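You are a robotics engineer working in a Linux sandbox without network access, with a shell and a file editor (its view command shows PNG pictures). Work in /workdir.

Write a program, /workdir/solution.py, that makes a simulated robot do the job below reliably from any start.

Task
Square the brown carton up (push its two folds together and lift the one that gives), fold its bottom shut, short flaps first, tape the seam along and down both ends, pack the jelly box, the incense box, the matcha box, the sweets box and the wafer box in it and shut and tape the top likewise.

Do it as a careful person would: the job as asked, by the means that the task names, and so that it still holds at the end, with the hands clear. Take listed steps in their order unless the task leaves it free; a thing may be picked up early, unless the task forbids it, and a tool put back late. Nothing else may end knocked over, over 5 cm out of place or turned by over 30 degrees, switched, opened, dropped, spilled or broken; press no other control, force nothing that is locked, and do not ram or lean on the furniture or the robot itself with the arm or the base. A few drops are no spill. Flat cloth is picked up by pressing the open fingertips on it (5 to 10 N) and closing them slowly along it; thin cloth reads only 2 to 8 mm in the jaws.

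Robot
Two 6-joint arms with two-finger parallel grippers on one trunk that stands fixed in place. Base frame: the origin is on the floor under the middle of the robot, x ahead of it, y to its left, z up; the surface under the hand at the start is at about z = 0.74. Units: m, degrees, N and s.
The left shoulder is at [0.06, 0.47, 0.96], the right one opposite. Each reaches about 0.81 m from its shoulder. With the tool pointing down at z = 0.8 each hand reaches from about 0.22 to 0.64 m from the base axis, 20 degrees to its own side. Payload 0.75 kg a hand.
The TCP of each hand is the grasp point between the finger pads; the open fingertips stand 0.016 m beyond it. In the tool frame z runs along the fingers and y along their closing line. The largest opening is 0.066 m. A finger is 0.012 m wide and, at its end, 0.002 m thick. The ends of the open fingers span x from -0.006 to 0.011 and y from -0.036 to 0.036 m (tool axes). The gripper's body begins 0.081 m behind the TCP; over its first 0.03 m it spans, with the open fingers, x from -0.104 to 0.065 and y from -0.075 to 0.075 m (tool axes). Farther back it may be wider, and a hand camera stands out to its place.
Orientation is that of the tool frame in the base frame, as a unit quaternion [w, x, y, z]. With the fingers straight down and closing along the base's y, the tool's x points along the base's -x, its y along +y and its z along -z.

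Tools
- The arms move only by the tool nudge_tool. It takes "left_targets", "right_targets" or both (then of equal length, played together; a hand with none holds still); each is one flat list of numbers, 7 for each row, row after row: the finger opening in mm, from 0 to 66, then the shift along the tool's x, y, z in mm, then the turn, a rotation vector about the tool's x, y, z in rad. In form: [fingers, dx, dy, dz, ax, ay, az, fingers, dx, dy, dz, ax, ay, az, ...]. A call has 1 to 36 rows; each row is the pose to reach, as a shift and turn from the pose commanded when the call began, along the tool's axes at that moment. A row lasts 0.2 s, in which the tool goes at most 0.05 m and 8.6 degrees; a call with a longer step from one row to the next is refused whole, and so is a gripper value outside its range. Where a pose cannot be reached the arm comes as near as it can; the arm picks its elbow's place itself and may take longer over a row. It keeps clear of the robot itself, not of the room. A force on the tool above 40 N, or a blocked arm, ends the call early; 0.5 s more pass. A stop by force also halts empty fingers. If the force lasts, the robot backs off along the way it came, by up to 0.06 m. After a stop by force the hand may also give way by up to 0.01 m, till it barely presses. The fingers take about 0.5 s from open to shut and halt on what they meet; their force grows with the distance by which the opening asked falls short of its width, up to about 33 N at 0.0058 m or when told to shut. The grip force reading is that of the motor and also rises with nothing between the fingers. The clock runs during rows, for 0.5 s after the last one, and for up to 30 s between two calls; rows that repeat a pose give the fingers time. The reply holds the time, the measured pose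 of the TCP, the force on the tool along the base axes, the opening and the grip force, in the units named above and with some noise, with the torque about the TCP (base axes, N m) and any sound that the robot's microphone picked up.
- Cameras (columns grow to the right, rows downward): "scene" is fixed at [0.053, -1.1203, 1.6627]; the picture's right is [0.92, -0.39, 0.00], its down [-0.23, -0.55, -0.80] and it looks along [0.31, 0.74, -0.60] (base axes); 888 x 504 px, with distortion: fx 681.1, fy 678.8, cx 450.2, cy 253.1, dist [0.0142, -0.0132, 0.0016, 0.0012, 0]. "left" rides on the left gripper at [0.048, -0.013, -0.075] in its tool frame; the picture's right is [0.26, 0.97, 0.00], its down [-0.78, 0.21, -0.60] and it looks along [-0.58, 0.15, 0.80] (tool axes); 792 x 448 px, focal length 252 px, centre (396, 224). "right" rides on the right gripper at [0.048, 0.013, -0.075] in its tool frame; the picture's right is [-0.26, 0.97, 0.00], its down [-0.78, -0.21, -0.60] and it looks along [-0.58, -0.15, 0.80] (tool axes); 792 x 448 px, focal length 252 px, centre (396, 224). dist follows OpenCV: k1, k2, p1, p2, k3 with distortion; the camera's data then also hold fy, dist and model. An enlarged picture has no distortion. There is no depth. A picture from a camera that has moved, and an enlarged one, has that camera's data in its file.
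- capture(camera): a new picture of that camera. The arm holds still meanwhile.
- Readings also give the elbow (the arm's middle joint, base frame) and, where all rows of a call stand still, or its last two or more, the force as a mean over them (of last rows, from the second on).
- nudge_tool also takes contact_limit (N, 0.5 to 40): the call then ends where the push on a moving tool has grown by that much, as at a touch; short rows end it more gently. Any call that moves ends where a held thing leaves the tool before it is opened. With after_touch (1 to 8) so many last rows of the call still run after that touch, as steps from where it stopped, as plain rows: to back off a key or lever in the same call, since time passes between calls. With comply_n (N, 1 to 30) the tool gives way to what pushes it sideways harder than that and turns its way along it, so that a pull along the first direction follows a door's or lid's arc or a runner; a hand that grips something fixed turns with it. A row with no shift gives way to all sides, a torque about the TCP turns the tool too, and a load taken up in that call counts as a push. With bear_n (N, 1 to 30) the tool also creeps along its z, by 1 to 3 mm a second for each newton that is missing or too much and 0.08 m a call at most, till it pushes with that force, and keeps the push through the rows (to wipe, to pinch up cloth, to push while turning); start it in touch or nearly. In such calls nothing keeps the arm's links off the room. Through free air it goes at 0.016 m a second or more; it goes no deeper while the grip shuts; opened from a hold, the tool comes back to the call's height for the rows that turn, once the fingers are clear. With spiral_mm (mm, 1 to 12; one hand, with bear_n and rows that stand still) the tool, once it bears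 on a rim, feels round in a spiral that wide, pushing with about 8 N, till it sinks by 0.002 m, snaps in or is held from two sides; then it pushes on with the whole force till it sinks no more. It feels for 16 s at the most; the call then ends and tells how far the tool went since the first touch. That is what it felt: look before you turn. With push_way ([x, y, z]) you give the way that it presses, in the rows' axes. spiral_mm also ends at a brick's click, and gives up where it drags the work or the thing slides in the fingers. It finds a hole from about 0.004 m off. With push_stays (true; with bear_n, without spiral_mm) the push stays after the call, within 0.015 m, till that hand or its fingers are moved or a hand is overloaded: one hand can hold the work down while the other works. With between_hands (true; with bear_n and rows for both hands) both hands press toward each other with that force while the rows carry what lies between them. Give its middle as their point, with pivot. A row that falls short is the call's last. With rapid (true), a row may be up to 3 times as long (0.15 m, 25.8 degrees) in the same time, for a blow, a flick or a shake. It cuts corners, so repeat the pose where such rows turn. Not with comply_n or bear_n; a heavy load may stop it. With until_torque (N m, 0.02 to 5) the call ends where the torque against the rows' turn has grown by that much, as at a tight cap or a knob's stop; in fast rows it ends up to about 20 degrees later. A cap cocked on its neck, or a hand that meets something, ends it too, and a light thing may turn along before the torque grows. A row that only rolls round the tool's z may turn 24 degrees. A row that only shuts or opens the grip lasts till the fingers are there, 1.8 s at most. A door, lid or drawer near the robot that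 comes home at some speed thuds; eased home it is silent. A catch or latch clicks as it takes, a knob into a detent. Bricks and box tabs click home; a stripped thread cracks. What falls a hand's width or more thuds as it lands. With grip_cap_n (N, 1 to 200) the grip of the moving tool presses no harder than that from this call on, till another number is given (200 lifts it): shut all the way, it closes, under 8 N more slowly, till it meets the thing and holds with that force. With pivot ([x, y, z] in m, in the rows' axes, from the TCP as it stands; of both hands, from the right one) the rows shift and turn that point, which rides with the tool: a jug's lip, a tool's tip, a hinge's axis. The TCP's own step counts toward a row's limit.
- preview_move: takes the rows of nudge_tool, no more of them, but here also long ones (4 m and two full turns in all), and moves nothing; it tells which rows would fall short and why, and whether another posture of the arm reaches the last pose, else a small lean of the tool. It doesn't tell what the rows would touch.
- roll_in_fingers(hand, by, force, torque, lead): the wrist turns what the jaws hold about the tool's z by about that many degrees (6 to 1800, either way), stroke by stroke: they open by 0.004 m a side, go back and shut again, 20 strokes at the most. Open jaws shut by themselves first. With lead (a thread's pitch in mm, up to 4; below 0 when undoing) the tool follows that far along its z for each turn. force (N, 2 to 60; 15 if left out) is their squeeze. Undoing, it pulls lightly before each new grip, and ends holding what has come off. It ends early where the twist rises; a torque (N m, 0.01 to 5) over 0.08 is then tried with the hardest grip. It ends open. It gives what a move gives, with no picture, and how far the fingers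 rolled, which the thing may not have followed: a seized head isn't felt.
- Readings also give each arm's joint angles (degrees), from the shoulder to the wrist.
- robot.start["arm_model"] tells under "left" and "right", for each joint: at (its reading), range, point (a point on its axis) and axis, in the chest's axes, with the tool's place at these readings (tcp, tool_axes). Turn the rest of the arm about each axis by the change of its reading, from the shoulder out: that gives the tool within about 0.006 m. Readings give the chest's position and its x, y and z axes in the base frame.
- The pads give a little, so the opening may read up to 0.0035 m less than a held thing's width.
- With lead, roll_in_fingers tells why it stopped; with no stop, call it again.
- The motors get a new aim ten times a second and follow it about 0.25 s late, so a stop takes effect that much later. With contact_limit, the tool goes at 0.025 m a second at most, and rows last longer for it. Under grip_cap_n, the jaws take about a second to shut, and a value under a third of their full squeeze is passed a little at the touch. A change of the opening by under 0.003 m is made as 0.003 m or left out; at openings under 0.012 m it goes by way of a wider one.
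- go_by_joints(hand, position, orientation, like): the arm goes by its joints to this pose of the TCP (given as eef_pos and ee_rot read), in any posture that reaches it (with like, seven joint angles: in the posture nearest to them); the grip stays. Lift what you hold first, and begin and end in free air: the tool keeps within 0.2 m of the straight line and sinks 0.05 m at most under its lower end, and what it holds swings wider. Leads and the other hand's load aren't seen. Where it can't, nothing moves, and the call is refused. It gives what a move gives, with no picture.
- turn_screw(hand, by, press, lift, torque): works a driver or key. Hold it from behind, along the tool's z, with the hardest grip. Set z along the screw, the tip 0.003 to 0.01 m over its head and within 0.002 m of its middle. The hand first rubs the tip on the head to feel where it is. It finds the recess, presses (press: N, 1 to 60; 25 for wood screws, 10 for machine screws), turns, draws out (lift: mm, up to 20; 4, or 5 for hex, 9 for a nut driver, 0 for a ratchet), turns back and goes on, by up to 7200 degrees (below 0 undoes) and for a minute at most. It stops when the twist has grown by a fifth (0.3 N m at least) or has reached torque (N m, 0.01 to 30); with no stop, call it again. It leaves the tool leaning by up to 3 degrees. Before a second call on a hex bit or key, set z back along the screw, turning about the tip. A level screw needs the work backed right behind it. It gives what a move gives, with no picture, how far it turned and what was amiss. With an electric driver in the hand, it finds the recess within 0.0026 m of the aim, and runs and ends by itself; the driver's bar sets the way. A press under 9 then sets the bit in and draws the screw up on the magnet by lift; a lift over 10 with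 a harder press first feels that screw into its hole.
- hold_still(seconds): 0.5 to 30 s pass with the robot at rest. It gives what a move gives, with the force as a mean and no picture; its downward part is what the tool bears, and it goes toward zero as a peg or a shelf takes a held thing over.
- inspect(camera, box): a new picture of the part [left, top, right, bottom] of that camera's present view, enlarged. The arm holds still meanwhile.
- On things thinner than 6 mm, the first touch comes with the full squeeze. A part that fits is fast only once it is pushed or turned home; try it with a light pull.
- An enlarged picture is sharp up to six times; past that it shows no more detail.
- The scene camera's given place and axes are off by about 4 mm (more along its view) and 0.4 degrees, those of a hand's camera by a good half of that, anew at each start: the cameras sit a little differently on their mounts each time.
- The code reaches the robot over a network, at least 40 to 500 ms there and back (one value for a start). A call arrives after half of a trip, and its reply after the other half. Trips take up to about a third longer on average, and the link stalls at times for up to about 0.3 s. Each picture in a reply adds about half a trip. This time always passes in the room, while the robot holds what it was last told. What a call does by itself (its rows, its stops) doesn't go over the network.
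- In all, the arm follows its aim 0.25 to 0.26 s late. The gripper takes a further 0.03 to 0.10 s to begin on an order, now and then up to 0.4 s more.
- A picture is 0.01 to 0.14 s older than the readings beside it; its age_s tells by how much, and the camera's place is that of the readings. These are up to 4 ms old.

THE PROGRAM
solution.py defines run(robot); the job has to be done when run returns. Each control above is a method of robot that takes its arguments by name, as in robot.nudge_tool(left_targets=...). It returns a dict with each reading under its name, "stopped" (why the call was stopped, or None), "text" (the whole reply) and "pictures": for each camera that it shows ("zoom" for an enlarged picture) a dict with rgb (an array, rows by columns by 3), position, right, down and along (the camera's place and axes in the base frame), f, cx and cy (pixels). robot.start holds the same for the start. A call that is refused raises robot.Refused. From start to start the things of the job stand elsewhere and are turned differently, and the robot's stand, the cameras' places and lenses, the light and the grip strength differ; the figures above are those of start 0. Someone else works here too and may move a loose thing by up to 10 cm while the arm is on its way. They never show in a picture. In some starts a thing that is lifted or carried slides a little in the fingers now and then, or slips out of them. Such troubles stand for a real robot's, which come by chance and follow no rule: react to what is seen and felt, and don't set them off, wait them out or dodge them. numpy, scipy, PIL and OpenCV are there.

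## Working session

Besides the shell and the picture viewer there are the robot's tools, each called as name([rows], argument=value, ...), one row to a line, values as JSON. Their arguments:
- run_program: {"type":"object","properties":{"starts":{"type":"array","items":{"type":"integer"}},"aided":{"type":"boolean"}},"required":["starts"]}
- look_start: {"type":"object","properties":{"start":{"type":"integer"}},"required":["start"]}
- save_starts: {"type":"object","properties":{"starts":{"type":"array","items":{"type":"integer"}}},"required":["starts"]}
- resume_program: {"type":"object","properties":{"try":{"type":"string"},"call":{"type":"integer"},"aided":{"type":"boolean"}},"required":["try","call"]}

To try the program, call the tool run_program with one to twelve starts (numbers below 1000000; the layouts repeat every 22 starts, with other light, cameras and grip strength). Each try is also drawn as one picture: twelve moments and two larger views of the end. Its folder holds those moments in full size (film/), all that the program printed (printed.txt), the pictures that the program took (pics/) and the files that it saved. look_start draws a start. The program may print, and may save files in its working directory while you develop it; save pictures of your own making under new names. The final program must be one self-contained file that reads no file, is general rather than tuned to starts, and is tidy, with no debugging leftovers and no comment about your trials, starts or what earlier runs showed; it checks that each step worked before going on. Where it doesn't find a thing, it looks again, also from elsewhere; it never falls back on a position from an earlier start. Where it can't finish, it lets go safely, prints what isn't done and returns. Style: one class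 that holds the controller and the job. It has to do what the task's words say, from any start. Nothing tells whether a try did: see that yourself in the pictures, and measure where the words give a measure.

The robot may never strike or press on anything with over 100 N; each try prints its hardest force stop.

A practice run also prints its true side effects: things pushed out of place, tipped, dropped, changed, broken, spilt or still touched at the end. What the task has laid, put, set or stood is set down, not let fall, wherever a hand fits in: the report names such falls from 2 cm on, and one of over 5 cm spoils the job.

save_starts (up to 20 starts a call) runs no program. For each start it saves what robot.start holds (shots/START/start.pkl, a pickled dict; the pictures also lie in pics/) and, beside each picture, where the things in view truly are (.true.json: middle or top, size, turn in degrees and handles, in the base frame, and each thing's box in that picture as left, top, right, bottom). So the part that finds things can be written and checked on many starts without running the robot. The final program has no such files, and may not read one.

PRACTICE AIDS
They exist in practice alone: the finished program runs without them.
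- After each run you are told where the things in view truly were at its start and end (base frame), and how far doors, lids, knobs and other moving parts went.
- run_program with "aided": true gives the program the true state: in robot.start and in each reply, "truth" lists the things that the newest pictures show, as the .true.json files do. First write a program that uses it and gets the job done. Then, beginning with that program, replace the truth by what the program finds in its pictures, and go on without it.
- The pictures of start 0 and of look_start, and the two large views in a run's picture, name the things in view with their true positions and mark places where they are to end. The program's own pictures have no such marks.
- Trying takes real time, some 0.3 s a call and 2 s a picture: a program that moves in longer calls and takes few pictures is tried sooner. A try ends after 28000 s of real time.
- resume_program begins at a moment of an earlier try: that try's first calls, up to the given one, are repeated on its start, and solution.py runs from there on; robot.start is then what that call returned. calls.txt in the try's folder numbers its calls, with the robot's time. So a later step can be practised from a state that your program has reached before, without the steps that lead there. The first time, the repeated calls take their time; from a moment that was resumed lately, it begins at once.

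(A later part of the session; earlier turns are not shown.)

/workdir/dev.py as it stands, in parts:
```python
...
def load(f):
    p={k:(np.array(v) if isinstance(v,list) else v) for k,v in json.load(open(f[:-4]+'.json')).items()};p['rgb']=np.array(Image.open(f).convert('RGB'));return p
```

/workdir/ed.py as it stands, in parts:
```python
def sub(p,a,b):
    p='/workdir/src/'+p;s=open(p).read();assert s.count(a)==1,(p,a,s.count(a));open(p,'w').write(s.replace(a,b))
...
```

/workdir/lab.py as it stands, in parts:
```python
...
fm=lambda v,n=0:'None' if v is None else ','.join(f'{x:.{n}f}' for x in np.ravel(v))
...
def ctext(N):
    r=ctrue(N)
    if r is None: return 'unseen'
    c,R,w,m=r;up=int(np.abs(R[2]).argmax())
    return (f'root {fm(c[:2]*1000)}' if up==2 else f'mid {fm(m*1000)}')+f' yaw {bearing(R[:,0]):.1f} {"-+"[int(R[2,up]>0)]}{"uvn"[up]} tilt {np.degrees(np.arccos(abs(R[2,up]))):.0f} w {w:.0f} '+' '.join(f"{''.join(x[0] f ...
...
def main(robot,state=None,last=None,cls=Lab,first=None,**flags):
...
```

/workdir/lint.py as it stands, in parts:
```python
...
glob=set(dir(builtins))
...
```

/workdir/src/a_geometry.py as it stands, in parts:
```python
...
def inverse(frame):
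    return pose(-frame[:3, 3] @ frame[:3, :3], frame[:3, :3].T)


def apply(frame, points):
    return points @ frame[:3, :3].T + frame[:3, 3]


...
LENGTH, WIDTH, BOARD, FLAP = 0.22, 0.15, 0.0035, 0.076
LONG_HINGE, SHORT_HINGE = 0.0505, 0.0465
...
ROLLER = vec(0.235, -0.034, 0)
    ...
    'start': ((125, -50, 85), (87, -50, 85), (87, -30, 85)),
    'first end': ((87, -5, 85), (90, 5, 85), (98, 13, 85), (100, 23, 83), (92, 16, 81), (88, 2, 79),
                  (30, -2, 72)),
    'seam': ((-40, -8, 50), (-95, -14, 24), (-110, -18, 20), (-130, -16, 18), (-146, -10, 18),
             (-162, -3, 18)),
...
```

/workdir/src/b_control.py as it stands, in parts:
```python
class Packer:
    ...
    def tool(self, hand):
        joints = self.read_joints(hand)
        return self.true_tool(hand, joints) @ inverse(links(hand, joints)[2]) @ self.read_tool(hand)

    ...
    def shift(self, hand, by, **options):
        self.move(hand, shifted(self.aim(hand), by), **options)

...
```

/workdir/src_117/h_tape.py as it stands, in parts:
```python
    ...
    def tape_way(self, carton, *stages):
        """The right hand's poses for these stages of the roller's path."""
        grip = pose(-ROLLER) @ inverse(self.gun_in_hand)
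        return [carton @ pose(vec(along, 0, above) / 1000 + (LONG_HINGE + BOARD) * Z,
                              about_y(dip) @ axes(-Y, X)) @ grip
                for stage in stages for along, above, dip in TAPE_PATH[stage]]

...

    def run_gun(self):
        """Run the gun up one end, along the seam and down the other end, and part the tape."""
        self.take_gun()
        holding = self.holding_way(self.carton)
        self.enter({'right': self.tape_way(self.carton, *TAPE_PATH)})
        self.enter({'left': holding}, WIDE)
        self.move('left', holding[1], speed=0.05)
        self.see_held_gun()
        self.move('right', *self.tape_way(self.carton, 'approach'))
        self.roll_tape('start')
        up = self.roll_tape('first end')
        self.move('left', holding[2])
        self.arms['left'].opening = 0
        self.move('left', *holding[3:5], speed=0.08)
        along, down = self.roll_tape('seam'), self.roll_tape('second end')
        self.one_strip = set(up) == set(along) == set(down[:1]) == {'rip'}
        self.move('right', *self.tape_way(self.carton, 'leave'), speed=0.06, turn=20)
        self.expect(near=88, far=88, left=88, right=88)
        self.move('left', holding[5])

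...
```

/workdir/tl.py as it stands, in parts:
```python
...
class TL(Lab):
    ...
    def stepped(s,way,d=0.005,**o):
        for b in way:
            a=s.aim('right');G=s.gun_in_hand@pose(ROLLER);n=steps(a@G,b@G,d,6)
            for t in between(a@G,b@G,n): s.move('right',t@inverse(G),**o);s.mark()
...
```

resume_program(try="117_start10", call=777, aided=true)

```text
start 10: the program ran to its end; ended at 2320 s after 69 calls; force stops 1, the hardest at 40 N; side effects: gift carton back top is still touched; gift gun is still touched; picture: runs/118_start10/film.png
truly, at the start (base frame, m): brown carton middle [0.498, -0.151, 0.742], turned -97.0 degrees; jelly box middle [0.378, 0.129, 0.756], turned 178.0 degrees; brown carton inside top [0.454, -0.146, 0.818], turned -97.0 degrees; incense box middle [0.54, 0.037, 0.754], turned -116.0 degrees; matcha box middle [0.683, 0.134, 0.759], turned -73.0 degrees; sweets box middle [0.648, 0.246, 0.756], turned 43.0 degrees; wafer box middle [0.554, 0.133, 0.758], turned 178.0 degrees; brown carton front bottom flap middle [0.41, -0.141, 0.742], turned to 0.0 degrees (shut 90.0, open 0.0); brown carton left bottom flap middle [0.418, -0.106, 0.748], turned to 0.0 degrees (shut 90.0, open 0.0); brown carton back bottom flap middle [0.392, -0.29, 0.751], turned to 0.0 degrees (shut 90.0, open 0.0); brown carton left wall middle [0.503, -0.117, 0.748], turned to 2.0 degrees (shut 90.0, open 0.0); brown carton back wall middle [0.481, -0.3, 0.751], turned to 178.0 degrees (shut 90.0, open 0.0); brown carton left top flap middle [0.587, -0.127, 0.748], turned to 0.0 degrees (shut 90.0, open 0.0); brown carton front top flap middle [0.587, -0.162, 0.742], turned to 0.0 degrees (shut 90.0, open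 0.0); brown carton back top flap middle [0.569, -0.311, 0.751], turned to 0.0 degrees (shut 90.0, open 0.0)
truly, at the end (base frame, m): brown carton middle [0.334, -0.203, 0.792], turned 139.0 degrees; matcha box middle [0.441, -0.201, 0.766], turned -129.0 degrees; sweets box middle [0.37, -0.143, 0.797], turned 51.0 degrees; brown carton back top flap middle [0.406, -0.112, 0.844], turned to 88.7 degrees (shut 90.0, open 0.0); brown carton right top flap middle [0.328, -0.094, 0.839], turned to 89.7 degrees (shut 90.0, open 0.0); brown carton back wall middle [0.431, -0.083, 0.792], turned to 92.3 degrees (shut 90.0, open 0.0); red tape gun middle [0.154, 0.022, 0.927], turned -62.0 degrees; brown carton front top flap middle [0.359, -0.174, 0.843], turned to 89.9 degrees (shut 90.0, open 0.0); brown carton right wall middle [0.298, -0.07, 0.792], turned to 87.7 degrees (shut 90.0, open 0.0); brown carton left top flap middle [0.437, -0.193, 0.839], turned to 89.7 degrees (shut 90.0, open 0.0)
truly, parts that move: brown carton front bottom flap turns from 90 (shut) to 0 (open) degrees: 0 at the start, 0 to 90.3 on the way, 90 at the end; brown carton left bottom flap turns from 90 (shut) to 0 (open) degrees: 0 at the start, 0 to 132.1 on the way, 89.7 at the end; brown carton back bottom flap turns from 90 (shut) to 0 (open) degrees: 0 at the start, -0.9 to 90.5 on the way, 90 at the end; brown carton left wall turns from 90 (shut) to 0 (open) degrees: 2 at the start, 2 to 135 on the way, 87.6 at the end; brown carton back wall turns from 90 (shut) to 0 (open) degrees: 178 at the start, 45 to 178 on the way, 92.3 at the end; brown carton left top flap turns from 90 (shut) to 0 (open) degrees: 0 at the start, 0 to 131.8 on the way, 89.7 at the end; brown carton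 front top flap turns from 90 (shut) to 0 (open) degrees: 0 at the start, -58.5 to 90.5 on the way, 89.9 at the end; brown carton back top flap turns from 90 (shut) to 0 (open) degrees: 0 at the start, -58.7 to 90.3 on the way, 88.7 at the end
SystemError: enough | troubles 0 cpu 10
```

```bash
cd /workdir && cut -c1-190 runs/118_start10/log.txt | head -75
```

```text
#787 true 383,-143,-41,92,53,89,52,89 err -0,2,0,-0,1,-1,-1,1 score 148  
#798 see_held_gun H -14,3,-33 th 40.8 a 0.5 o 21.8 est -13,0,-35 39.7
#803 see_held_gun H -12,-1,-33 th 40.9 a 0.6 o 21.8 est -13,0,-34 40.3
805 cmd 125,0,-50,85 est 126,-7,-66,86 true 127,-8,-67,85 F 9,14,-4  | mid 383,-143,792 yaw 139.2 +v tilt 0 w 88 bb=90 bt=87 fb=90 ft=84 lt=9
806 cmd 116,0,-50,85 est 124,-8,-66,84 true 127,-9,-68,83 F 11,13,-5  | mid 383,-143,792 yaw 139.2 +v tilt 0 w 88 bb=90 bt=87 fb=90 ft=84 lt=9
807 cmd 106,-0,-50,85 est 120,-8,-66,83 true 126,-9,-68,82 F 12,14,-5 rip | mid 382,-143,792 yaw 139.2 +v tilt 0 w 88 bb=90 bt=87 fb=90 ft=84 lt=9
808 cmd 96,-0,-50,85 est 113,-9,-65,83 true 126,-9,-67,79 F 12,13,-5  | mid 382,-143,792 yaw 139.2 +v tilt 0 w 88 bb=90 bt=87 fb=90 ft=85 lt=9
809 cmd 87,-0,-50,85 est 105,-9,-65,83 true 127,-7,-67,77 F 12,15,-5  | mid 382,-143,792 yaw 139.1 +v tilt 0 w 88 bb=90 bt=88 fb=90 ft=85 lt=9
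810 cmd 87,-0,-40,85 est 103,-10,-58,83 true 128,-6,-61,76 F 7,1,-13 rip | mid 382,-143,792 yaw 139.1 +v tilt 0 w 88 bb=90 bt=88 fb=90 ft=85 lt=9
   !811 heard: snap, rip
811 cmd 87,-0,-30,85 est 103,-10,-48,83 true 128,-8,-50,76 F 6,1,-14 snap, rip | mid 382,-143,792 yaw 139.1 +v tilt 0 w 88 bb=90 bt=88 fb=90 ft=85 lt=9
812 cmd 87,-0,-22,85 est 103,-10,-40,83 true 128,-8,-42,76 F 7,2,-14  | mid 382,-143,792 yaw 139.1 +v tilt 0 w 88 bb=90 bt=88 fb=90 ft=86 lt=9
813 cmd 87,-0,-13,85 est 104,-9,-31,83 true 126,-7,-34,76 F 6,1,-13 rip | mid 382,-143,792 yaw 139.1 +v tilt 0 w 88 bb=90 bt=88 fb=90 ft=86 lt=9
814 cmd 87,-0,-5,85 est 103,-10,-23,83 true 126,-7,-26,76 F 7,2,-13  | mid 382,-143,792 yaw 139.1 +v tilt 0 w 88 bb=90 bt=88 fb=90 ft=86 lt=9
815 cmd 90,-0,5,85 est 103,-10,-13,83 true 127,-8,-17,77 F 3,3,-13 rip | mid 382,-143,792 yaw 139.1 +v tilt 0 w 88 bb=90 bt=88 fb=90 ft=86 lt=9
816 cmd 98,-0,13,85 est 103,-6,-2,85 true 127,-6,-5,78 F -3,-9,-9  | mid 382,-143,792 yaw 139.1 +v tilt 0 w 88 bb=90 bt=88 fb=90 ft=86 lt=9
817 cmd 100,-0,23,83 est 103,-7,6,83 true 123,-7,3,77 F 3,1,-12  | mid 382,-143,792 yaw 139.1 +v tilt 0 w 88 bb=90 bt=88 fb=90 ft=86 lt=9
818 cmd 92,-0,16,81 est 103,-6,4,80 true 124,-5,2,74 F 10,14,0 rip | mid 382,-143,792 yaw 139.1 +v tilt 0 w 88 bb=90 bt=88 fb=90 ft=86 lt=9
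819 cmd 90,-0,9,80 est 104,-4,2,79 true 124,-5,0,73 F 9,13,3  | mid 382,-143,792 yaw 139.1 +v tilt 0 w 88 bb=90 bt=88 fb=90 ft=86 lt=9
820 cmd 88,-0,2,79 est 107,-7,-6,77 true 127,-6,-8,71 F 10,12,-0 rip | mid 382,-143,792 yaw 139.1 +v tilt 0 w 88 bb=90 bt=88 fb=90 ft=86 lt=9
821 cmd 76,-0,1,78 est 101,-8,-11,75 true 127,-7,-10,67 F 12,16,-2  | mid 382,-143,792 yaw 139.1 +v tilt 0 w 88 bb=90 bt=88 fb=90 ft=86 lt=9
822 cmd 65,-0,0,76 est 96,-8,-10,72 true 129,-4,-7,63 F 14,15,-6  | mid 382,-143,792 yaw 139.0 +v tilt 0 w 88 bb=90 bt=88 fb=90 ft=86 lt=9
823 cmd 53,-0,-0,75 est 86,-6,-5,71 true 123,-4,2,60 F 13,14,1  | mid 382,-143,792 yaw 139.0 +v tilt 0 w 88 bb=90 bt=88 fb=90 ft=86 lt=9
824 cmd 42,-0,-1,73 est 80,-9,-6,68 true 124,-5,5,56 F 13,12,-2  | mid 382,-143,792 yaw 138.9 +v tilt 0 w 88 bb=90 bt=88 fb=90 ft=86 lt=9
825 cmd 30,-0,-2,72 est 41,-0,-4,70 true 88,-18,9,57 F 1,7,8  | mid 382,-143,792 yaw 138.9 +v tilt 0 w 88 bb=90 bt=88 fb=90 ft=90 lt=9
   !828 heard: snap
828 cmd 18,-0,-3,68 est 21,-2,-9,68 true 27,-78,7,65 F 3,-2,2 snap | mid 382,-143,792 yaw 139.0 +v tilt 0 w 88 bb=90 bt=89 fb=90 ft=90 lt=9
829 cmd 7,-0,-4,65 est 10,-3,-9,65 true 13,-79,7,62 F 5,-10,-3  | mid 382,-143,792 yaw 139.0 +v tilt 0 w 88 bb=90 bt=89 fb=90 ft=90 lt=9
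830 cmd -5,-0,-5,61 est -1,-3,-10,61 true -0,-78,7,58 F 6,-12,-4  | mid 382,-143,792 yaw 139.0 +v tilt 0 w 88 bb=90 bt=89 fb=90 ft=90 lt=9
831 cmd -17,-0,-6,57 est -13,-4,-11,57 true -11,-80,7,54 F 6,-10,-2  | mid 382,-143,792 yaw 139.0 +v tilt 0 w 88 bb=90 bt=89 fb=90 ft=90 lt=9
832 cmd -28,-0,-7,54 est -24,-3,-10,53 true -24,-79,7,50 F 8,-10,-2  | mid 382,-143,792 yaw 138.9 +v tilt 0 w 88 bb=90 bt=89 fb=90 ft=90 lt=9
833 cmd -40,-0,-8,50 est -35,-3,-10,49 true -36,-81,8,46 F 8,-8,-0  | mid 382,-143,792 yaw 138.9 +v tilt 0 w 88 bb=90 bt=89 fb=90 ft=90 lt=9
834 cmd -51,-0,-9,45 est -45,-3,-10,44 true -46,-78,8,41 F 9,-9,1  | mid 382,-143,792 yaw 138.9 +v tilt 0 w 88 bb=90 bt=89 fb=90 ft=90 lt=9
835 cmd -62,-0,-10,40 est -56,-3,-11,39 true -57,-79,9,35 F 11,-10,0  | mid 382,-143,792 yaw 138.9 +v tilt 0 w 88 bb=90 bt=89 fb=90 ft=90 lt=9
836 cmd -73,-0,-12,34 est -68,-3,-12,34 true -70,-80,9,29 F 13,-10,2  | mid 382,-143,792 yaw 138.9 +v tilt 0 w 88 bb=90 bt=89 fb=90 ft=90 lt=9
837 cmd -84,-0,-13,29 est -80,-3,-13,29 true -81,-79,10,23 F 12,-10,2  | mid 382,-143,792 yaw 138.9 +v tilt 0 w 88 bb=90 bt=89 fb=90 ft=90 lt=9
838 cmd -95,0,-14,24 est -91,-4,-13,23 true -93,-78,10,17 F 14,-11,3  | mid 382,-143,792 yaw 138.9 +v tilt 0 w 88 bb=90 bt=89 fb=90 ft=90 lt=9
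839 cmd -103,-0,-16,22 est -99,-4,-14,21 true -101,-78,10,15 F 15,-11,3  | mid 382,-143,792 yaw 138.9 +v tilt 0 w 88 bb=90 bt=89 fb=90 ft=90 lt=9
840 cmd -110,0,-18,20 est -113,-4,-29,21 true -132,-91,-24,23 F 13,-10,-1  | mid 382,-143,792 yaw 138.9 +v tilt 0 w 88 bb=90 bt=89 fb=90 ft=90 lt=9
841 cmd -120,-0,-17,19 est -123,-4,-30,21 true -141,-90,-25,22 F 16,-11,-1  | mid 382,-143,792 yaw 138.8 +v tilt 0 w 88 bb=90 bt=89 fb=90 ft=90 lt=9
842 cmd -130,0,-16,18 est -132,-3,-29,20 true -150,-90,-24,21 F 15,-11,-1  | mid 382,-143,792 yaw 138.8 +v tilt 0 w 88 bb=90 bt=89 fb=90 ft=90 lt=9
843 cmd -138,-0,-13,18 est -140,-3,-23,20 true -156,-84,-21,21 F 17,-12,-1  | mid 382,-143,792 yaw 138.8 +v tilt 0 w 88 bb=90 bt=89 fb=90 ft=90 lt=9
844 cmd -146,-0,-10,18 est -148,-2,-20,19 true -162,-78,-20,21 F 17,-12,-0  | mid 382,-143,792 yaw 138.8 +v tilt 0 w 88 bb=90 bt=89 fb=90 ft=90 lt=9
845 cmd -154,0,-6,18 est -156,-3,-16,19 true -168,-71,-19,22 F 18,-12,-2  | mid 382,-143,792 yaw 138.8 +v tilt 0 w 88 bb=90 bt=89 fb=90 ft=90 lt=9
846 cmd -162,-0,-3,18 est -164,-2,-13,20 true -173,-67,-16,21 F 19,-13,-1  | mid 382,-143,792 yaw 138.8 +v tilt 0 w 88 bb=90 bt=89 fb=90 ft=90 lt=9
Traceback (most recent call last):
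  File "/workdir/lab.py", line 192, in main
    s.work()
    ~~~~~~^^
  File "/workdir/prog.py", line 2746, in work
    stages[0][1]()
    ~~~~~~~~~~~~^^
  File "/workdir/lab.py", line 182, in g
    def g(): step();s.save(name)
             ~~~~^^
  File "/workdir/prog.py", line 2435, in tape_end
    self.persist('tape the seam', self.lay_tape, lambda: self.taped, 5)
    ~~~~~~~~~~~~^^^^^^^^^^^^^^^^^^^^^^^^^^^^^^^^^^^^^^^^^^^^^^^^^^^^^^^
  File "/workdir/prog.py", line 2086, in persist
    step()
    ~~~~^^
  File "/workdir/prog.py", line 2416, in lay_tape
    self.run_gun()
    ~~~~~~~~~~~~^^
  File "/workdir/prog.py", line 2405, in run_gun
    along, down = self.roll_tape('seam'), self.roll_tape('second end')
                  ~~~~~~~~~~~~~~^^^^^^^^
  File "solution.py", line 9, in roll_tape
    if stage=='seam': raise SystemError('enough')
                      ^^^^^^^^^^^^^^^^^^^^^^^^^^^
SystemError: enough
```

```bash
cd /workdir && ls runs/*/rec.pkl; cat > /tmp/a.py <<'E'
from tl import *
for f in sorted(glob.glob('runs/*/rec.pkl'))[-7:]:
    rec=pickle.load(open(f,'rb'));print(f,len(rec));k=0
    for x in rec:
        if x is None: print('  --');continue
        r,h,F=x[:3]
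        if 60<r[0]<105 and r[3]>70 and r[2]>-8 and k<26: k+=1;print(f'   {r[0]:.0f},{r[2]:.0f}|{r[4]:.0f},{r[6]:.0f}|{r[8]:.0f},{r[10]:.0f}{h[6:]}'.replace(' rip','R'),end='')
    print()
E
python - < /tmp/a.py
```

```text
runs/079_start1/rec.pkl
runs/080_start1/rec.pkl
runs/081_start1/rec.pkl
runs/082_start1/rec.pkl
runs/084_start1/rec.pkl
runs/103_start0/rec.pkl
runs/105_start0/rec.pkl
runs/079_start1/rec.pkl 84
   100,-5|112,-16|127,-17   102,-1|113,-9|128,-11   104,3|112,-4|127,-6   103,11|112,3|124,2R   99,10|112,3|123,2   94,10|112,3|124,2   90,9|109,3|124,3   85,9|106,4|121,4   80,9|102,5|121,6   75,9|89,11|110,12   70,9|72,12|80,12R   65,9|67,11|75,12R
runs/080_start1/rec.pkl 42

runs/081_start1/rec.pkl 73
  --
  --
  --
  --
  --
  --
  --
  --
  --
  --

runs/082_start1/rec.pkl 79
   87,-5|105,-17|128,-18R   89,-0|105,-10|126,-12   90,5|105,-5|126,-6  --
   95,10|102,3|124,2   100,14|104,10|122,7   100,17|104,10|119,8   95,15|102,10|117,8   90,14|96,12|111,10R   85,12|95,11|111,10   82,9|95,11|111,10   78,5|82,11|92,11R   75,2|80,11|89,10  --
   64,2|70,10|77,10  --
  --
  --
  --
  --

runs/084_start1/rec.pkl 52
   87,-5|105,-15|126,-18R   90,5|105,-6|126,-8   95,10|104,0|125,-2   100,14|103,7|120,3   100,17|104,9|118,6   92,15|103,8|119,6   85,12|102,8|119,7R   80,7|102,5|118,4   75,2|97,4|119,3   64,2|96,3|119,4  --
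  --

runs/103_start0/rec.pkl 32
   87,-5|104,-16|127,-18R   90,5|104,-5|127,-8   98,13|104,7|122,4   100,23|104,11|122,8   92,16|104,7|123,5   88,2|104,3|121,2
runs/105_start0/rec.pkl 27
   87,-5|105,-16|127,-19R   90,5|105,-5|128,-9   98,13|101,8|123,4   100,23|102,11|124,7   92,16|104,7|122,4   88,2|104,3|122,2
```

```bash
cd /workdir && cat > /tmp/tp.py <<'E'
import glob,re,sys,collections
C=collections.Counter()
for f in sorted(sum([glob.glob(f'runs/{r}_*/log.txt') for r in RUNS],[])):
    L=open(f).read();cut=L.find('[packed');o=[]
    for part,t in (('B',L[:cut if cut>0 else None]),('T',L[cut:] if cut>0 else '')):
        for m in re.finditer(r'roll_tape start (\w*)\n(?:.*\n)*?.*roll_tape first end (\w*)\n(?:(?:.*\n)*?.*roll_tape first edge (\w*)\n)??(?:.*\n)*?.*roll_tape seam (\w*)\n(?:.*\n)*?.*roll_tape second end (\w*)',t):
            a,b,e,c,d=m.groups();ok=set(b)==set(c)==set(d[:1])=={'r'};C[part,ok]+=1
            if not ok: o.append(f'{part}:{a}/{b}/{c}/{d}')
    if o: print(f[5:-8],*o)
print(C)
E
(echo "RUNS=['111','114','117']"; cat /tmp/tp.py) | python -
cat > /tmp/e.py <<'E'
from ed import *
sub(G,"""    'first end': ((87, -5, 85), (90, 5, 85), (98, 13, 85), (100, 23, 83), (92, 16, 81), (88, 2, 79),
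                  (30, -2, 72)),
""","""    'first end': ((87, -5, 85), (90, 5, 85), (98, 13, 85), (100, 30, 83)),
    'first edge': ((94, 22, 82), (92, 2, 80), (30, -2, 72)),
""")
sub('h_tape.py','''    def run_gun(self):''','''    def clear_edge(self):
        """Raise the roller, which trails its aim, till the readings show it above the flaps' ends."""
        for _ in range(3):
            roller = apply(inverse(self.carton) @ self.tool('right') @ self.gun_in_hand, ROLLER)
            short = LONG_HINGE + BOARD + 0.023 - roller[2]
            if short > 0.002:
                self.shift('right', short * Z, speed=0.03)

    def run_gun(self):''')
sub('h_tape.py','''        up = self.roll_tape('first end')
''','''        up = self.roll_tape('first end')
        self.clear_edge()
        up += self.roll_tape('first edge')
''')
E
python - < /tmp/e.py; ./build.sh; python lint.py
cat > solution.py <<'E'
import sys;sys.path.insert(0,'/workdir')
from tl import *
class L(TL):
    def mark(s):
        try: r=roller(s);print(s.n,'cmd',fm(r[[0,2,3]]),'est',fm(r[4:7]),'true',fm(r[8:12]),s.heard[7:],'|',*re.findall('[bf]t=\d+',ctext(s.now)))
        except Exception as e: print(s.n,'?',e)
    def clear_edge(s): super().clear_edge();s.mark()
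    def roll_tape(s,stage):
        if stage=='start': return super().roll_tape(stage)
        s.rec=[];s.sounds=[];s.stepped(s.tape_way(s.carton,stage),0.012 if 'first' in stage else 0.024,speed=0.03,turn=12)
        return s.sounds
def run(robot):
    main(robot,'117_start10:shut2',cls=L)
E
```

```text
111_start20 B:r/rrr/rrrrrrsr/rr
111_start27 T:rsr/rrr/rrrrrrs/rsr
111_start31 T:rsr/rrr/rrrrrrs/rrsr
114_start209 B:r/rrr/rrrrrrsr/rr
114_start211 T:rsr/rrr/rrrrrrs/rsr
117_start10 T:rrsr/r// T:rrsr/r// T:rrsr/r// T:rsr/r// T:rrsr/r/s/
117_start9 T:rsr/rrr/rrrrrrs/
Counter({('B', True): 28, ('T', True): 25, ('T', False): 9, ('B', False): 2})
lines 2773 over100 72 over110 []
```

resume_program(try="117_start10", call=777, aided=true)

```text
start 10: the program ran to its end; ended at 2914 s after 303 calls; force stops 0; side effects: none; picture: runs/119_start10/film.png
truly, at the start (base frame, m): brown carton middle [0.498, -0.151, 0.742], turned -97.0 degrees; jelly box middle [0.378, 0.129, 0.756], turned 178.0 degrees; brown carton inside top [0.454, -0.146, 0.818], turned -97.0 degrees; incense box middle [0.54, 0.037, 0.754], turned -116.0 degrees; matcha box middle [0.683, 0.134, 0.759], turned -73.0 degrees; sweets box middle [0.648, 0.246, 0.756], turned 43.0 degrees; wafer box middle [0.554, 0.133, 0.758], turned 178.0 degrees; brown carton front bottom flap middle [0.41, -0.141, 0.742], turned to 0.0 degrees (shut 90.0, open 0.0); brown carton left bottom flap middle [0.418, -0.106, 0.748], turned to 0.0 degrees (shut 90.0, open 0.0); brown carton back bottom flap middle [0.392, -0.29, 0.751], turned to 0.0 degrees (shut 90.0, open 0.0); brown carton left wall middle [0.503, -0.117, 0.748], turned to 2.0 degrees (shut 90.0, open 0.0); brown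 carton back wall middle [0.481, -0.3, 0.751], turned to 178.0 degrees (shut 90.0, open 0.0); brown carton left top flap middle [0.587, -0.127, 0.748], turned to 0.0 degrees (shut 90.0, open 0.0); brown carton front top flap middle [0.587, -0.162, 0.742], turned to 0.0 degrees (shut 90.0, open 0.0); brown carton back top flap middle [0.569, -0.311, 0.751], turned to 0.0 degrees (shut 90.0, open 0.0)
truly, at the end (base frame, m): brown carton middle [0.341, -0.192, 0.792], turned 142.0 degrees; brown carton front top flap middle [0.365, -0.162, 0.843], turned to 89.9 degrees (shut 90.0, open 0.0); brown carton left top flap middle [0.444, -0.176, 0.839], turned to 90.0 degrees (shut 90.0, open 0.0); brown carton left wall middle [0.475, -0.199, 0.792], turned to 87.8 degrees (shut 90.0, open 0.0); brown carton back top flap middle [0.408, -0.098, 0.843], turned to 90.3 degrees (shut 90.0, open 0.0); brown carton right top flap middle [0.329, -0.084, 0.839], turned to 90.0 degrees (shut 90.0, open 0.0); red tape gun middle [0.62, -0.504, 0.769], turned 2.0 degrees
truly, parts that move: brown carton front bottom flap turns from 90 (shut) to 0 (open) degrees: 0 at the start, 0 to 90 on the way, 90 at the end; brown carton left bottom flap turns from 90 (shut) to 0 (open) degrees: 0 at the start, 0 to 0 on the way, 0 at the end; brown carton back bottom flap turns from 90 (shut) to 0 (open) degrees: 0 at the start, 0 to 0 on the way, 0 at the end; brown carton left wall turns from 90 (shut) to 0 (open) degrees: 2 at the start, 2 to 87.8 on the way, 87.8 at the end; brown carton back wall turns from 90 (shut) to 0 (open) degrees: 178 at the start, 92.2 to 178 on the way, 92.2 at the end; brown carton left top flap turns from 90 (shut) to 0 (open) degrees: 0 at the start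, 0 to 90.1 on the way, 90 at the end; brown carton front top flap turns from 90 (shut) to 0 (open) degrees: 0 at the start, 0 to 90 on the way, 89.9 at the end; brown carton back top flap turns from 90 (shut) to 0 (open) degrees: 0 at the start, 0 to 90.4 on the way, 90.3 at the end
solution.py:5: SyntaxWarning: invalid escape sequence '\d'
  try: r=roller(s);print(s.n,'cmd',fm(r[[0,2,3]]),'est',fm(r[4:7]),'true',fm(r[8:12]),s.heard[7:],'|',*re.findall('[bf]t=\d+',ctext(s.now)))
The carton is packed and taped. | troubles 0 cpu 92
```

```bash
cd /workdir && grep -v '^   !' runs/119_start10/log.txt | cut -c1-120 | head -62; grep -n "roll_tape\|has_tail\|see_held" runs/119_start10/log.txt | cut -c1-100 | tail -14
```

```text
#787 true 383,-143,-41,92,53,89,52,89 err -1,1,0,0,1,1,-1,1 score 149  
#798 see_held_gun H -14,2,-33 th 40.2 a 0.3 o 21.8 est -14,0,-34 40.3
#803 see_held_gun H -12,-1,-32 th 40.9 a 0.3 o 21.8 est -12,0,-35 39.2
#805 roll_tape start r
806 cmd 87,-22,85 est 103,-9,-40 true 126,-8,-42,76  | bt=87 ft=84
807 cmd 87,-13,85 est 103,-9,-31 true 127,-10,-34,76  | bt=87 ft=84
808 cmd 87,-5,85 est 103,-10,-23 true 126,-8,-27,76  | bt=87 ft=84
809 cmd 90,5,85 est 103,-9,-13 true 126,-9,-18,77  | bt=87 ft=85
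810 cmd 98,13,85 est 103,-8,-2 true 127,-9,-7,78  | bt=88 ft=85
811 cmd 99,22,84 est 101,-6,5 true 125,-9,1,77  | bt=88 ft=85
812 cmd 100,30,83 est 103,-6,12 true 122,-10,8,78  | bt=88 ft=85
813 cmd 100,41,83 est 97,-6,23 true 99,-11,18,83  | bt=88 ft=85
814 cmd 97,31,83 est 95,-4,19 true 97,-7,14,83  | bt=89 ft=87
815 cmd 94,22,82 est 92,-1,15 true 93,-6,10,82 snap, rip | bt=90 ft=90
816 cmd 93,12,81 est 92,2,15 true 93,-4,10,81  | bt=90 ft=90
817 cmd 92,2,80 est 93,7,14 true 93,-6,11,80  | bt=90 ft=90
818 cmd 82,1,79 est 89,7,14 true 90,-5,10,77  | bt=90 ft=90
819 cmd 71,1,77 est 80,8,13 true 82,-5,10,75  | bt=90 ft=90
820 cmd 61,0,76 est 71,8,13 true 75,-5,10,74 rip | bt=90 ft=90
821 cmd 51,-1,75 est 60,8,13 true 65,-5,10,72  | bt=90 ft=90
822 cmd 40,-1,73 est 50,7,13 true 55,-7,10,70 rip | bt=90 ft=90
823 cmd 30,-2,72 est 41,7,12 true 49,-6,10,68  | bt=90 ft=90
826 cmd 12,-3,67 est 24,5,6 true 46,-7,11,58  | bt=90 ft=90
827 cmd -5,-5,61 est 6,5,3 true 28,-6,11,52 rip | bt=90 ft=90
828 cmd -22,-6,56 est -13,4,1 true 8,-9,11,47 rip | bt=90 ft=90
829 cmd -40,-8,50 est -31,3,-0 true -10,-8,12,41 rip | bt=90 ft=90
830 cmd -51,-9,45 est -43,3,-2 true -24,-7,12,36 rip | bt=90 ft=90
831 cmd -62,-10,40 est -56,3,-4 true -38,-8,11,31 rip | bt=90 ft=90
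832 cmd -73,-12,34 est -67,2,-5 true -50,-9,12,26  | bt=90 ft=90
833 cmd -84,-13,29 est -79,-0,-7 true -64,-11,12,21 rip | bt=90 ft=90
834 cmd -95,-14,24 est -91,-1,-8 true -78,-13,11,16  | bt=90 ft=90
835 cmd -110,-18,20 est -105,-1,-9 true -94,-12,13,11  | bt=90 ft=90
836 cmd -130,-16,18 est -134,-5,-24 true -136,-22,-29,20  | bt=90 ft=90
837 cmd -146,-10,18 est -148,-4,-19 true -151,-22,-25,21 snap | bt=90 ft=90
838 cmd -162,-3,18 est -164,-5,-13 true -165,-22,-18,20  | bt=90 ft=90
839 cmd -145,-3,18 est -146,-6,-22 true -147,-22,-25,19  | bt=90 ft=90
840 cmd -129,-3,18 est -129,-7,-22 true -130,-23,-25,19  | bt=90 ft=90
841 cmd -112,-3,18 est -124,-6,-22 true -127,-27,-28,22  | bt=90 ft=90
842 cmd -103,-5,18 est -121,-3,-19 true -126,-26,-27,22  | bt=90 ft=90
843 cmd -103,-23,21 est -118,-3,-39 true -128,-29,-49,26  | bt=90 ft=90
844 cmd -102,-40,23 est -117,-3,-56 true -129,-34,-66,29  | bt=90 ft=90
#853 put_gun_back at 531,-526,3 true 529,-528,769,2.0 tilt 0
   low score 88
#857 true 384,-136,-39,92,90,90,90,90 err -0,0,0,-0,-2,-2,-2,-2 score 88  
#867 see_held_gun H -17,2,-32 th 37.6 a 0.4 o 21.8 est -16,0,-33 36.6
#872 see_held_gun H -14,-0,-31 th 37.8 a 0.5 o 21.8 est -15,0,-32 37.0
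#874 roll_tape start rrsr
875 cmd 87,-22,85 est 104,-11,-40 true 127,-9,-42,76  | bt=90 ft=90
876 cmd 87,-13,85 est 104,-11,-31 true 127,-10,-34,76 rip | bt=90 ft=90
877 cmd 87,-5,85 est 104,-10,-23 true 127,-9,-26,76  | bt=90 ft=90
878 cmd 90,5,85 est 104,-10,-14 true 129,-9,-17,76 rip | bt=90 ft=90
879 cmd 98,13,85 est 104,-7,-2 true 128,-6,-5,78  | bt=90 ft=90
880 cmd 99,22,84 est 102,-7,6 true 122,-8,3,79  | bt=90 ft=90
881 cmd 100,30,83 est 97,-4,14 true 102,-7,10,83  | bt=90 ft=90
882 cmd 100,39,83 est 96,-5,22 true 100,-8,19,83  | bt=90 ft=90
883 cmd 97,30,83 est 93,-4,14 true 97,-6,10,83  | bt=90 ft=90
884 cmd 94,22,82 est 92,-2,14 true 97,-4,10,82 rip | bt=90 ft=90
885 cmd 93,12,81 est 94,2,13 true 96,-2,10,81  | bt=90 ft=90
886 cmd 92,2,80 est 95,6,13 true 96,-2,10,80  | bt=90 ft=90
887 cmd 82,1,79 est 90,7,13 true 90,-4,10,78 rip | bt=90 ft=90
888 cmd 71,1,77 est 80,7,13 true 82,-3,11,76  | bt=90 ft=90
889 cmd 61,-0,76 est 70,8,13 true 73,-3,10,74 rip | bt=90 ft=90
2:#798 see_held_gun H -14,2,-33 th 40.2 a 0.3 o 21.8 est -14,0,-34 40.3
3:#803 see_held_gun H -12,-1,-32 th 40.9 a 0.3 o 21.8 est -12,0,-35 39.2
4:#805 roll_tape start r
47:#867 see_held_gun H -17,2,-32 th 37.6 a 0.4 o 21.8 est -16,0,-33 36.6
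48:#872 see_held_gun H -14,-0,-31 th 37.8 a 0.5 o 21.8 est -15,0,-32 37.0
50:#874 roll_tape start rrsr
95:#948 see_held_gun H -15,3,-33 th 40.7 a 0.7 o 21.8 est -15,0,-34 40.2
96:#952 see_held_gun H -13,-0,-33 th 40.9 a 0.3 o 21.8 est -14,0,-34 39.9
98:#954 roll_tape start rrsr
140:#1018 see_held_gun H -13,2,-33 th 40.3 a 0.8 o 21.8 est -13,0,-34 39.9
141:#1023 see_held_gun H -12,1,-32 th 40.6 a 0.5 o 21.8 est -13,0,-33 40.0
143:#1025 roll_tape start rrsr
```

```bash
cd /workdir && cat > /tmp/br.py <<'E'
import re,glob
def br(f,skip=0):
  for l in open(f):
    m=re.match(r'\d+ cmd (\S+) est (\S+) true (\S+) (.*)\|',l)
    if m: print(m[3]+''.join(x[0].upper() for x in m[4].replace(',','').split()),end=' ')
    elif 'roll_tape start' in l: print('\n'+l.strip(),end=': ')
    elif 'has_tail' in l or 'Trouble' in l or ' true ' in l and 'score' in l: print('\n'+l.strip()[:90],end='')
E
(cat /tmp/br.py; echo "br('runs/119_start10/log.txt')") | python - | tail -n +4
```

```text
#857 true 384,-136,-39,92,90,90,90,90 err -0,0,0,-0,-2,-2,-2,-2 score 88
#874 roll_tape start rrsr: 127,-9,-42,76 127,-10,-34,76R 127,-9,-26,76 129,-9,-17,76R 128,-6,-5,78 122,-8,3,79 102,-7,10,83 100,-8,19,83 97,-6,10,83 97,-4,10,82R 96,-2,10,81 96,-2,10,80 90,-4,10,78R 82,-3,11,76 73,-3,10,74R 66,-2,11,72 59,-3,11,70R 51,-4,11,68 47,-4,11,57 26,-2,11,53R 7,-3,11,47R -10,-5,11,42R -25,-5,11,37R -38,-6,11,32R -51,-7,12,26R -64,-7,12,21 -78,-7,12,16R -95,-6,11,12R -134,-10,-29,20 -149,-8,-23,20 -165,-8,-19,21 -147,-9,-29,20 -130,-10,-28,20 -126,-13,-30,22 -124,-14,-28,22 -126,-12,-47,25 -127,-11,-67,28SR 
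#926 true 384,-130,-38,92,90,90,90,90 err 0,0,0,-0,-2,-2,-2,-2 score 59 taped
#937 true 385,-144,-41,92,90,90,90,90 err -1,1,0,-1,-2,-2,-2,-2 score 67 taped
#954 roll_tape start rrsr: 128,-8,-42,76 128,-8,-35,76R 126,-7,-27,77 126,-6,-17,77R 127,-6,-7,78 122,-6,3,78 100,-7,10,83 98,-7,19,84 98,-6,10,82 94,-4,10,82R 95,-3,10,81 92,-4,10,80 92,-3,10,77 81,-1,10,76 74,-3,11,74R 65,-4,11,72 56,-1,10,70R 45,-3,11,69 41,-0,11,59 29,-5,11,52R 10,-5,11,47R -12,-6,10,42R -24,-8,11,36R -39,-6,11,31R -51,-8,12,26R -64,-8,12,21 -79,-9,10,17R -96,-8,11,12R -135,-14,-26,20 -149,-13,-21,20 -164,-15,-15,20 -147,-17,-24,19 -131,-17,-25,19 -125,-17,-24,20 -126,-19,-24,22 -126,-18,-45,25 -128,-19,-65,29 
#1007 true 386,-136,-39,92,90,90,90,90 err -0,1,0,-0,-2,-2,-2,-2 score 59 taped
#1025 roll_tape start rrsr: 127,-6,-42,76R 127,-6,-34,76 127,-6,-26,76 128,-8,-17,76R 127,-6,-7,78 122,-6,3,78 98,-6,11,84R 97,-6,19,84 94,-5,10,83 94,-5,10,82R 92,-3,10,81 92,-5,10,80 92,-3,10,77 81,-3,11,76 72,-3,11,74R 62,-3,10,72 54,-4,11,71R 47,-4,11,68 42,-3,11,58 26,-5,11,52R 8,-5,11,47R -11,-8,12,41R -25,-7,11,36R -40,-8,10,32R -53,-7,12,26R -67,-9,11,22 -81,-8,10,17R -97,-8,11,12R -135,-14,-28,20 -150,-15,-21,20 -167,-13,-16,20 -148,-16,-24,19 -131,-15,-23,18 -125,-17,-24,20 -126,-16,-25,22 -126,-18,-45,25 -127,-16,-65,28 
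#1077 true 386,-130,-38,92,90,90,90,90 err -1,2,0,-0,-2,-2,-2,-2 score 66 taped
```

```bash
cd /workdir && tail -5 runs/119_start10/log.txt | cut -c1-100; cat > /tmp/a.py <<'E'
from tl import *
for f in sorted(glob.glob('runs/*/rec.pkl')):
    rec=[x for x in pickle.load(open(f,'rb')) if x is not None];print(f,end=' ')
    for x in rec[::max(len(rec)//14,1)]:
        r,h,F=x[:3];print(f' {r[8]:.0f},{r[10]:.0f}:{r[1]:.0f}/{r[5]:.0f}/{r[9]:.0f}',end='')
    print()
E
python - < /tmp/a.py; grep -h "see_held_gun" runs/11[147]_*/log.txt | awk 'NR%2==0' | grep -o "H [-0-9,]*" | cut -d, -f2 | sort -n | uniq -c | tr '\n' ';'
```

```text
   low score 66
#1077 true 386,-130,-38,92,90,90,90,90 err -1,2,0,-0,-2,-2,-2,-2 score 66 taped 
The tape may not reach far enough down one end.
[done call 1077 t=2890]
The carton is packed and taped.
runs/079_start1/rec.pkl  130,-57:0/-2/1 127,-60:-0/-7/-2 127,-42:-0/-9/-3 127,-17:-0/-7/-3 123,2:-0/-4/1 80,12:-0/1/2 49,12:0/1/1 -7,12:0/-0/4 -76,12:-0/-0/2 -99,12:-0/-0/4 -125,-6:0/-2/1 -124,-8:-0/-2/3 -125,-26:-0/1/2 -125,-55:-0/-1/3
runs/080_start1/rec.pkl  27,12:0/0/5 5,12:-0/1/4 -9,13:-0/-1/4 -25,13:-0/-1/3 -40,13:0/-1/3 -52,13:-0/-2/4 -63,13:-0/-0/4 -52,13:0/-1/3 -41,12:-0/-1/3 -53,12:-0/-1/3 -68,12:0/-1/3 -83,12:0/-1/4 -86,12:-0/-1/2 -87,13:-0/-2/2
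runs/081_start1/rec.pkl  33,11:0/1/5 20,12:-0/1/5 -9,13:0/0/3 -36,12:-0/2/7 -65,11:-0/2/6 -84,12:0/3/6 -74,31:0/-2/1 95,31:-50/-53/-50 83,11:-50/-49/-44 53,11:-50/-50/-45 34,11:-50/-48/-42 4,11:-50/-49/-45 -10,12:-50/-47/-43 -45,11:-50/-48/-44 -67,12:-50/-49/-44 -41,12:-50/-51/-47
runs/082_start1/rec.pkl  128,-56:0/-9/-2 128,-25:0/-8/-1 122,7:0/-3/3 111,10:0/-1/4 55,10:0/3/1 -11,12:0/1/4 -74,11:-0/-0/5 -111,12:-0/0/3 -124,-3:0/-1/2 -120,4:0/5/2 -120,3:-0/11/3 -121,2:-0/15/6 -150,-69:-0/-2/-11 -174,-66:-0/-1/-9 -197,-61:-0/-2/-7
runs/084_start1/rec.pkl  127,-62:-0/-4/-4 127,-61:-0/-7/-4 128,-42:-0/-7/1 126,-8:0/-7/-2 118,6:0/-5/0 118,4:0/-5/2 87,11:0/4/10 48,11:-0/4/8 10,11:0/1/6 -29,12:-0/0/4 -69,11:-0/-1/3 -97,12:-0/-1/4 -126,-9:-0/-2/-0 -127,-16:-0/-1/-2 -125,-20:0/-0/-3 -125,-41:0/0/-2 -127,-65:0/0/-1
runs/103_start0/rec.pkl  127,-63:0/-6/-7 126,-43:-0/-8/-5 127,-8:-0/-8/-5 122,8:0/-6/-5 121,2:-0/-5/-3 4,13:-0/0/8 -81,14:0/1/0 -101,11:0/-0/-1 -111,11:0/-1/-4 -101,12:0/-1/-1 -89,12:-0/-1/1 -79,13:-0/-1/0 -76,14:-0/1/3 -73,13:0/2/4 -69,12:-0/4/7 -67,13:-0/7/9
runs/105_start0/rec.pkl  128,-63:-0/-6/-6 127,-62:0/-9/-2 126,-43:0/-10/-5 127,-19:-0/-10/-5 128,-9:0/-9/-4 123,4:-0/-5/-2 124,7:-0/-7/-4 122,4:-0/-8/-3 122,2:-0/-4/-1 94,11:-0/2/17 8,12:-0/0/8 -61,11:0/-0/3 -77,13:-0/1/1 -98,11:-0/0/1 -130,-19:-0/-2/-4 -145,-12:-0/-1/-6 -134,-19:-0/-4/-5 -125,-19:-0/-4/-5 -125,-23:-0/-2/-6 -125,-27:-0/-1/-5 -126,-26:0/-0/-6 -126,-31:-0/2/-1 -126,-38:-0/3/-1 -126,-46:-0/5/-1 -127,-55:0/4/-2 -126,-66:-0/4/-2 -127,-76:-0/3/-2
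      1 -5;      4 -4;      4 -3;      2 -2;     10 -1;      7 -0;      5 0;      1 1;      8 2;      6 3;      6 4;      3 5;      2 6;      4 7;      1 8;
```

```bash
cd /workdir; grep -n "def persist" -A22 src/*.py | cut -d- -f3- ; grep -n "taped" src/*.py | cut -c1-170; grep -n "def see_standing" -A32 src/g_fold.py src/f_square.py | cut -d- -f3-; grep -n "def shut_end" -A16 src/g_fold.py | cut -d- -f2-
```

```text
src/g_fold.py:116:    def persist(self, what, step, is_done, tries=4):
        """Take a step with the standing carton and look at it, until it is done."""
        if not self.seen:
            self.see_standing()
        for _ in range(tries):
            if is_done():
                return
            try:
                step()
            except RuntimeError as trouble:
                self.recover(trouble)
            self.see_standing()
        if not is_done():
            raise TimeoutError(f'could not {what}')

    # ------------------------------------------------------------ folding the flaps

    def at_flap(self, name, angle, rotation, radius, off, along=0.0):
        """The tips so far up a flap and off its outer face, when the flap is at this angle."""
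        k = FLAPS.index(name)
        out = heading(90 * k - 90)
        hinge = out * LENGTH / 2 + Z * SHORT_HINGE if k % 2 else out * WIDTH / 2 + Z * LONG_HINGE
        return self.carton @ tips_at(hinge + along * X + radius * (Z * cos(angle) - out * sin(angle))
src/a_vision.py:349:        taped = tape_share(views, level(*values[:3], height)) > 0.5
src/a_vision.py:351:            covered = taped or k % 2 and min(values[4], values[6]) >= FOLDED
src/a_vision.py:354:    values = fit(model, values, (0.003, 0.003, 1.5, 2) + (0.5 if taped else 3,) * 4, views, others,
src/b_control.py:13:        self.seen, self.taped, self.one_strip, self.sounds = False, False, False, []
src/g_fold.py:39:                    self.seen, self.taped = True, tape > 0.85
src/h_tape.py:228:            self.taped = self.one_strip = False
src/h_tape.py:229:            self.persist('tape the seam', self.lay_tape, lambda: self.taped, 5)
src/i_pack.py:26:        """Roll the carton from its open flaps onto its taped bottom, under an even squeeze."""
src/z_job.py:43:            print('The carton is packed and taped.')
src/g_fold.py:23:    def see_standing(self):
        """Find the standing carton again, with the angles of its flaps and the tape on them."""
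        others, self.seen, middle = self.obstacles('carton'), False, self.carton[:3, 3]
        guesses = ((self.height, self.standing[3]), (ON_FLAPS, 68), (ON_FLAPS, 112),
                   (ON_FLAPS if self.height == UPRIGHT else UPRIGHT, 90))
        for reach, away, spread, least in (((0.12, 0.12, 36), 0.44, 0.7, 90),
                                           ((0.2, 0.2, 88), 0.5, 1.0, 85),
                                           ((0.2, 0.2, 88), 0.5, 1.6, 65)):
            views = [trace_lines(view)
                     for view in self.carton_views(HANDS, middle + 0.04 * Z, 48, away, spread)]
            for height, corner in guesses:
                expected = np.r_[self.standing[:3], corner, self.standing[4:]]
                score, values = match_standing(height, expected, reach, views, others)
                tape, top = max((tape_share(views, level(*values[:3], top)), top)
                                for top in (height, ON_FLAPS))
                if score > (25 if tape > 0.5 else least):
                    self.seen, self.taped = True, tape > 0.85
                    if tape > 0.5:
                        return self.note_standing(top, np.r_[values[:4], [88] * 4])
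                    return self.note_standing(height, values)
            middle = (self.carton[:3, 3] + vec(*values[:2], self.height)) / 2
        raise RuntimeError('the standing carton was not found')

    def at_corner(self, hand, slant, tilt, press):
        """In the carton's frame, open fingers astride of the hand's own upright edge."""
        out = SIDE[hand] * heading(-slant)
        corner = SIDE[hand] * vec(0.1135 - 0.033 * sin(slant), 0.033 * cos(slant) - 0.0785, 0)
        rotation, height = leaning(out, tilt), 0.8515 if self.height == ON_FLAPS else 0.81
        return tips_at(corner + out * (0.003 - press) - 0.003 * rotation[:, 0]
                       + (height - self.height) * Z, rotation, 0.016)

    def cage_way(self, hand, goal):
        """A hand's way when the carton is slid to x, y, yaw between both."""
252:    def shut_end(self):
        """Fold the upper end shut, short flaps first."""
        self.persist('fold the flaps', self.fold_flaps, lambda: self.standing[4:].min() >= FOLDED, 8)
```

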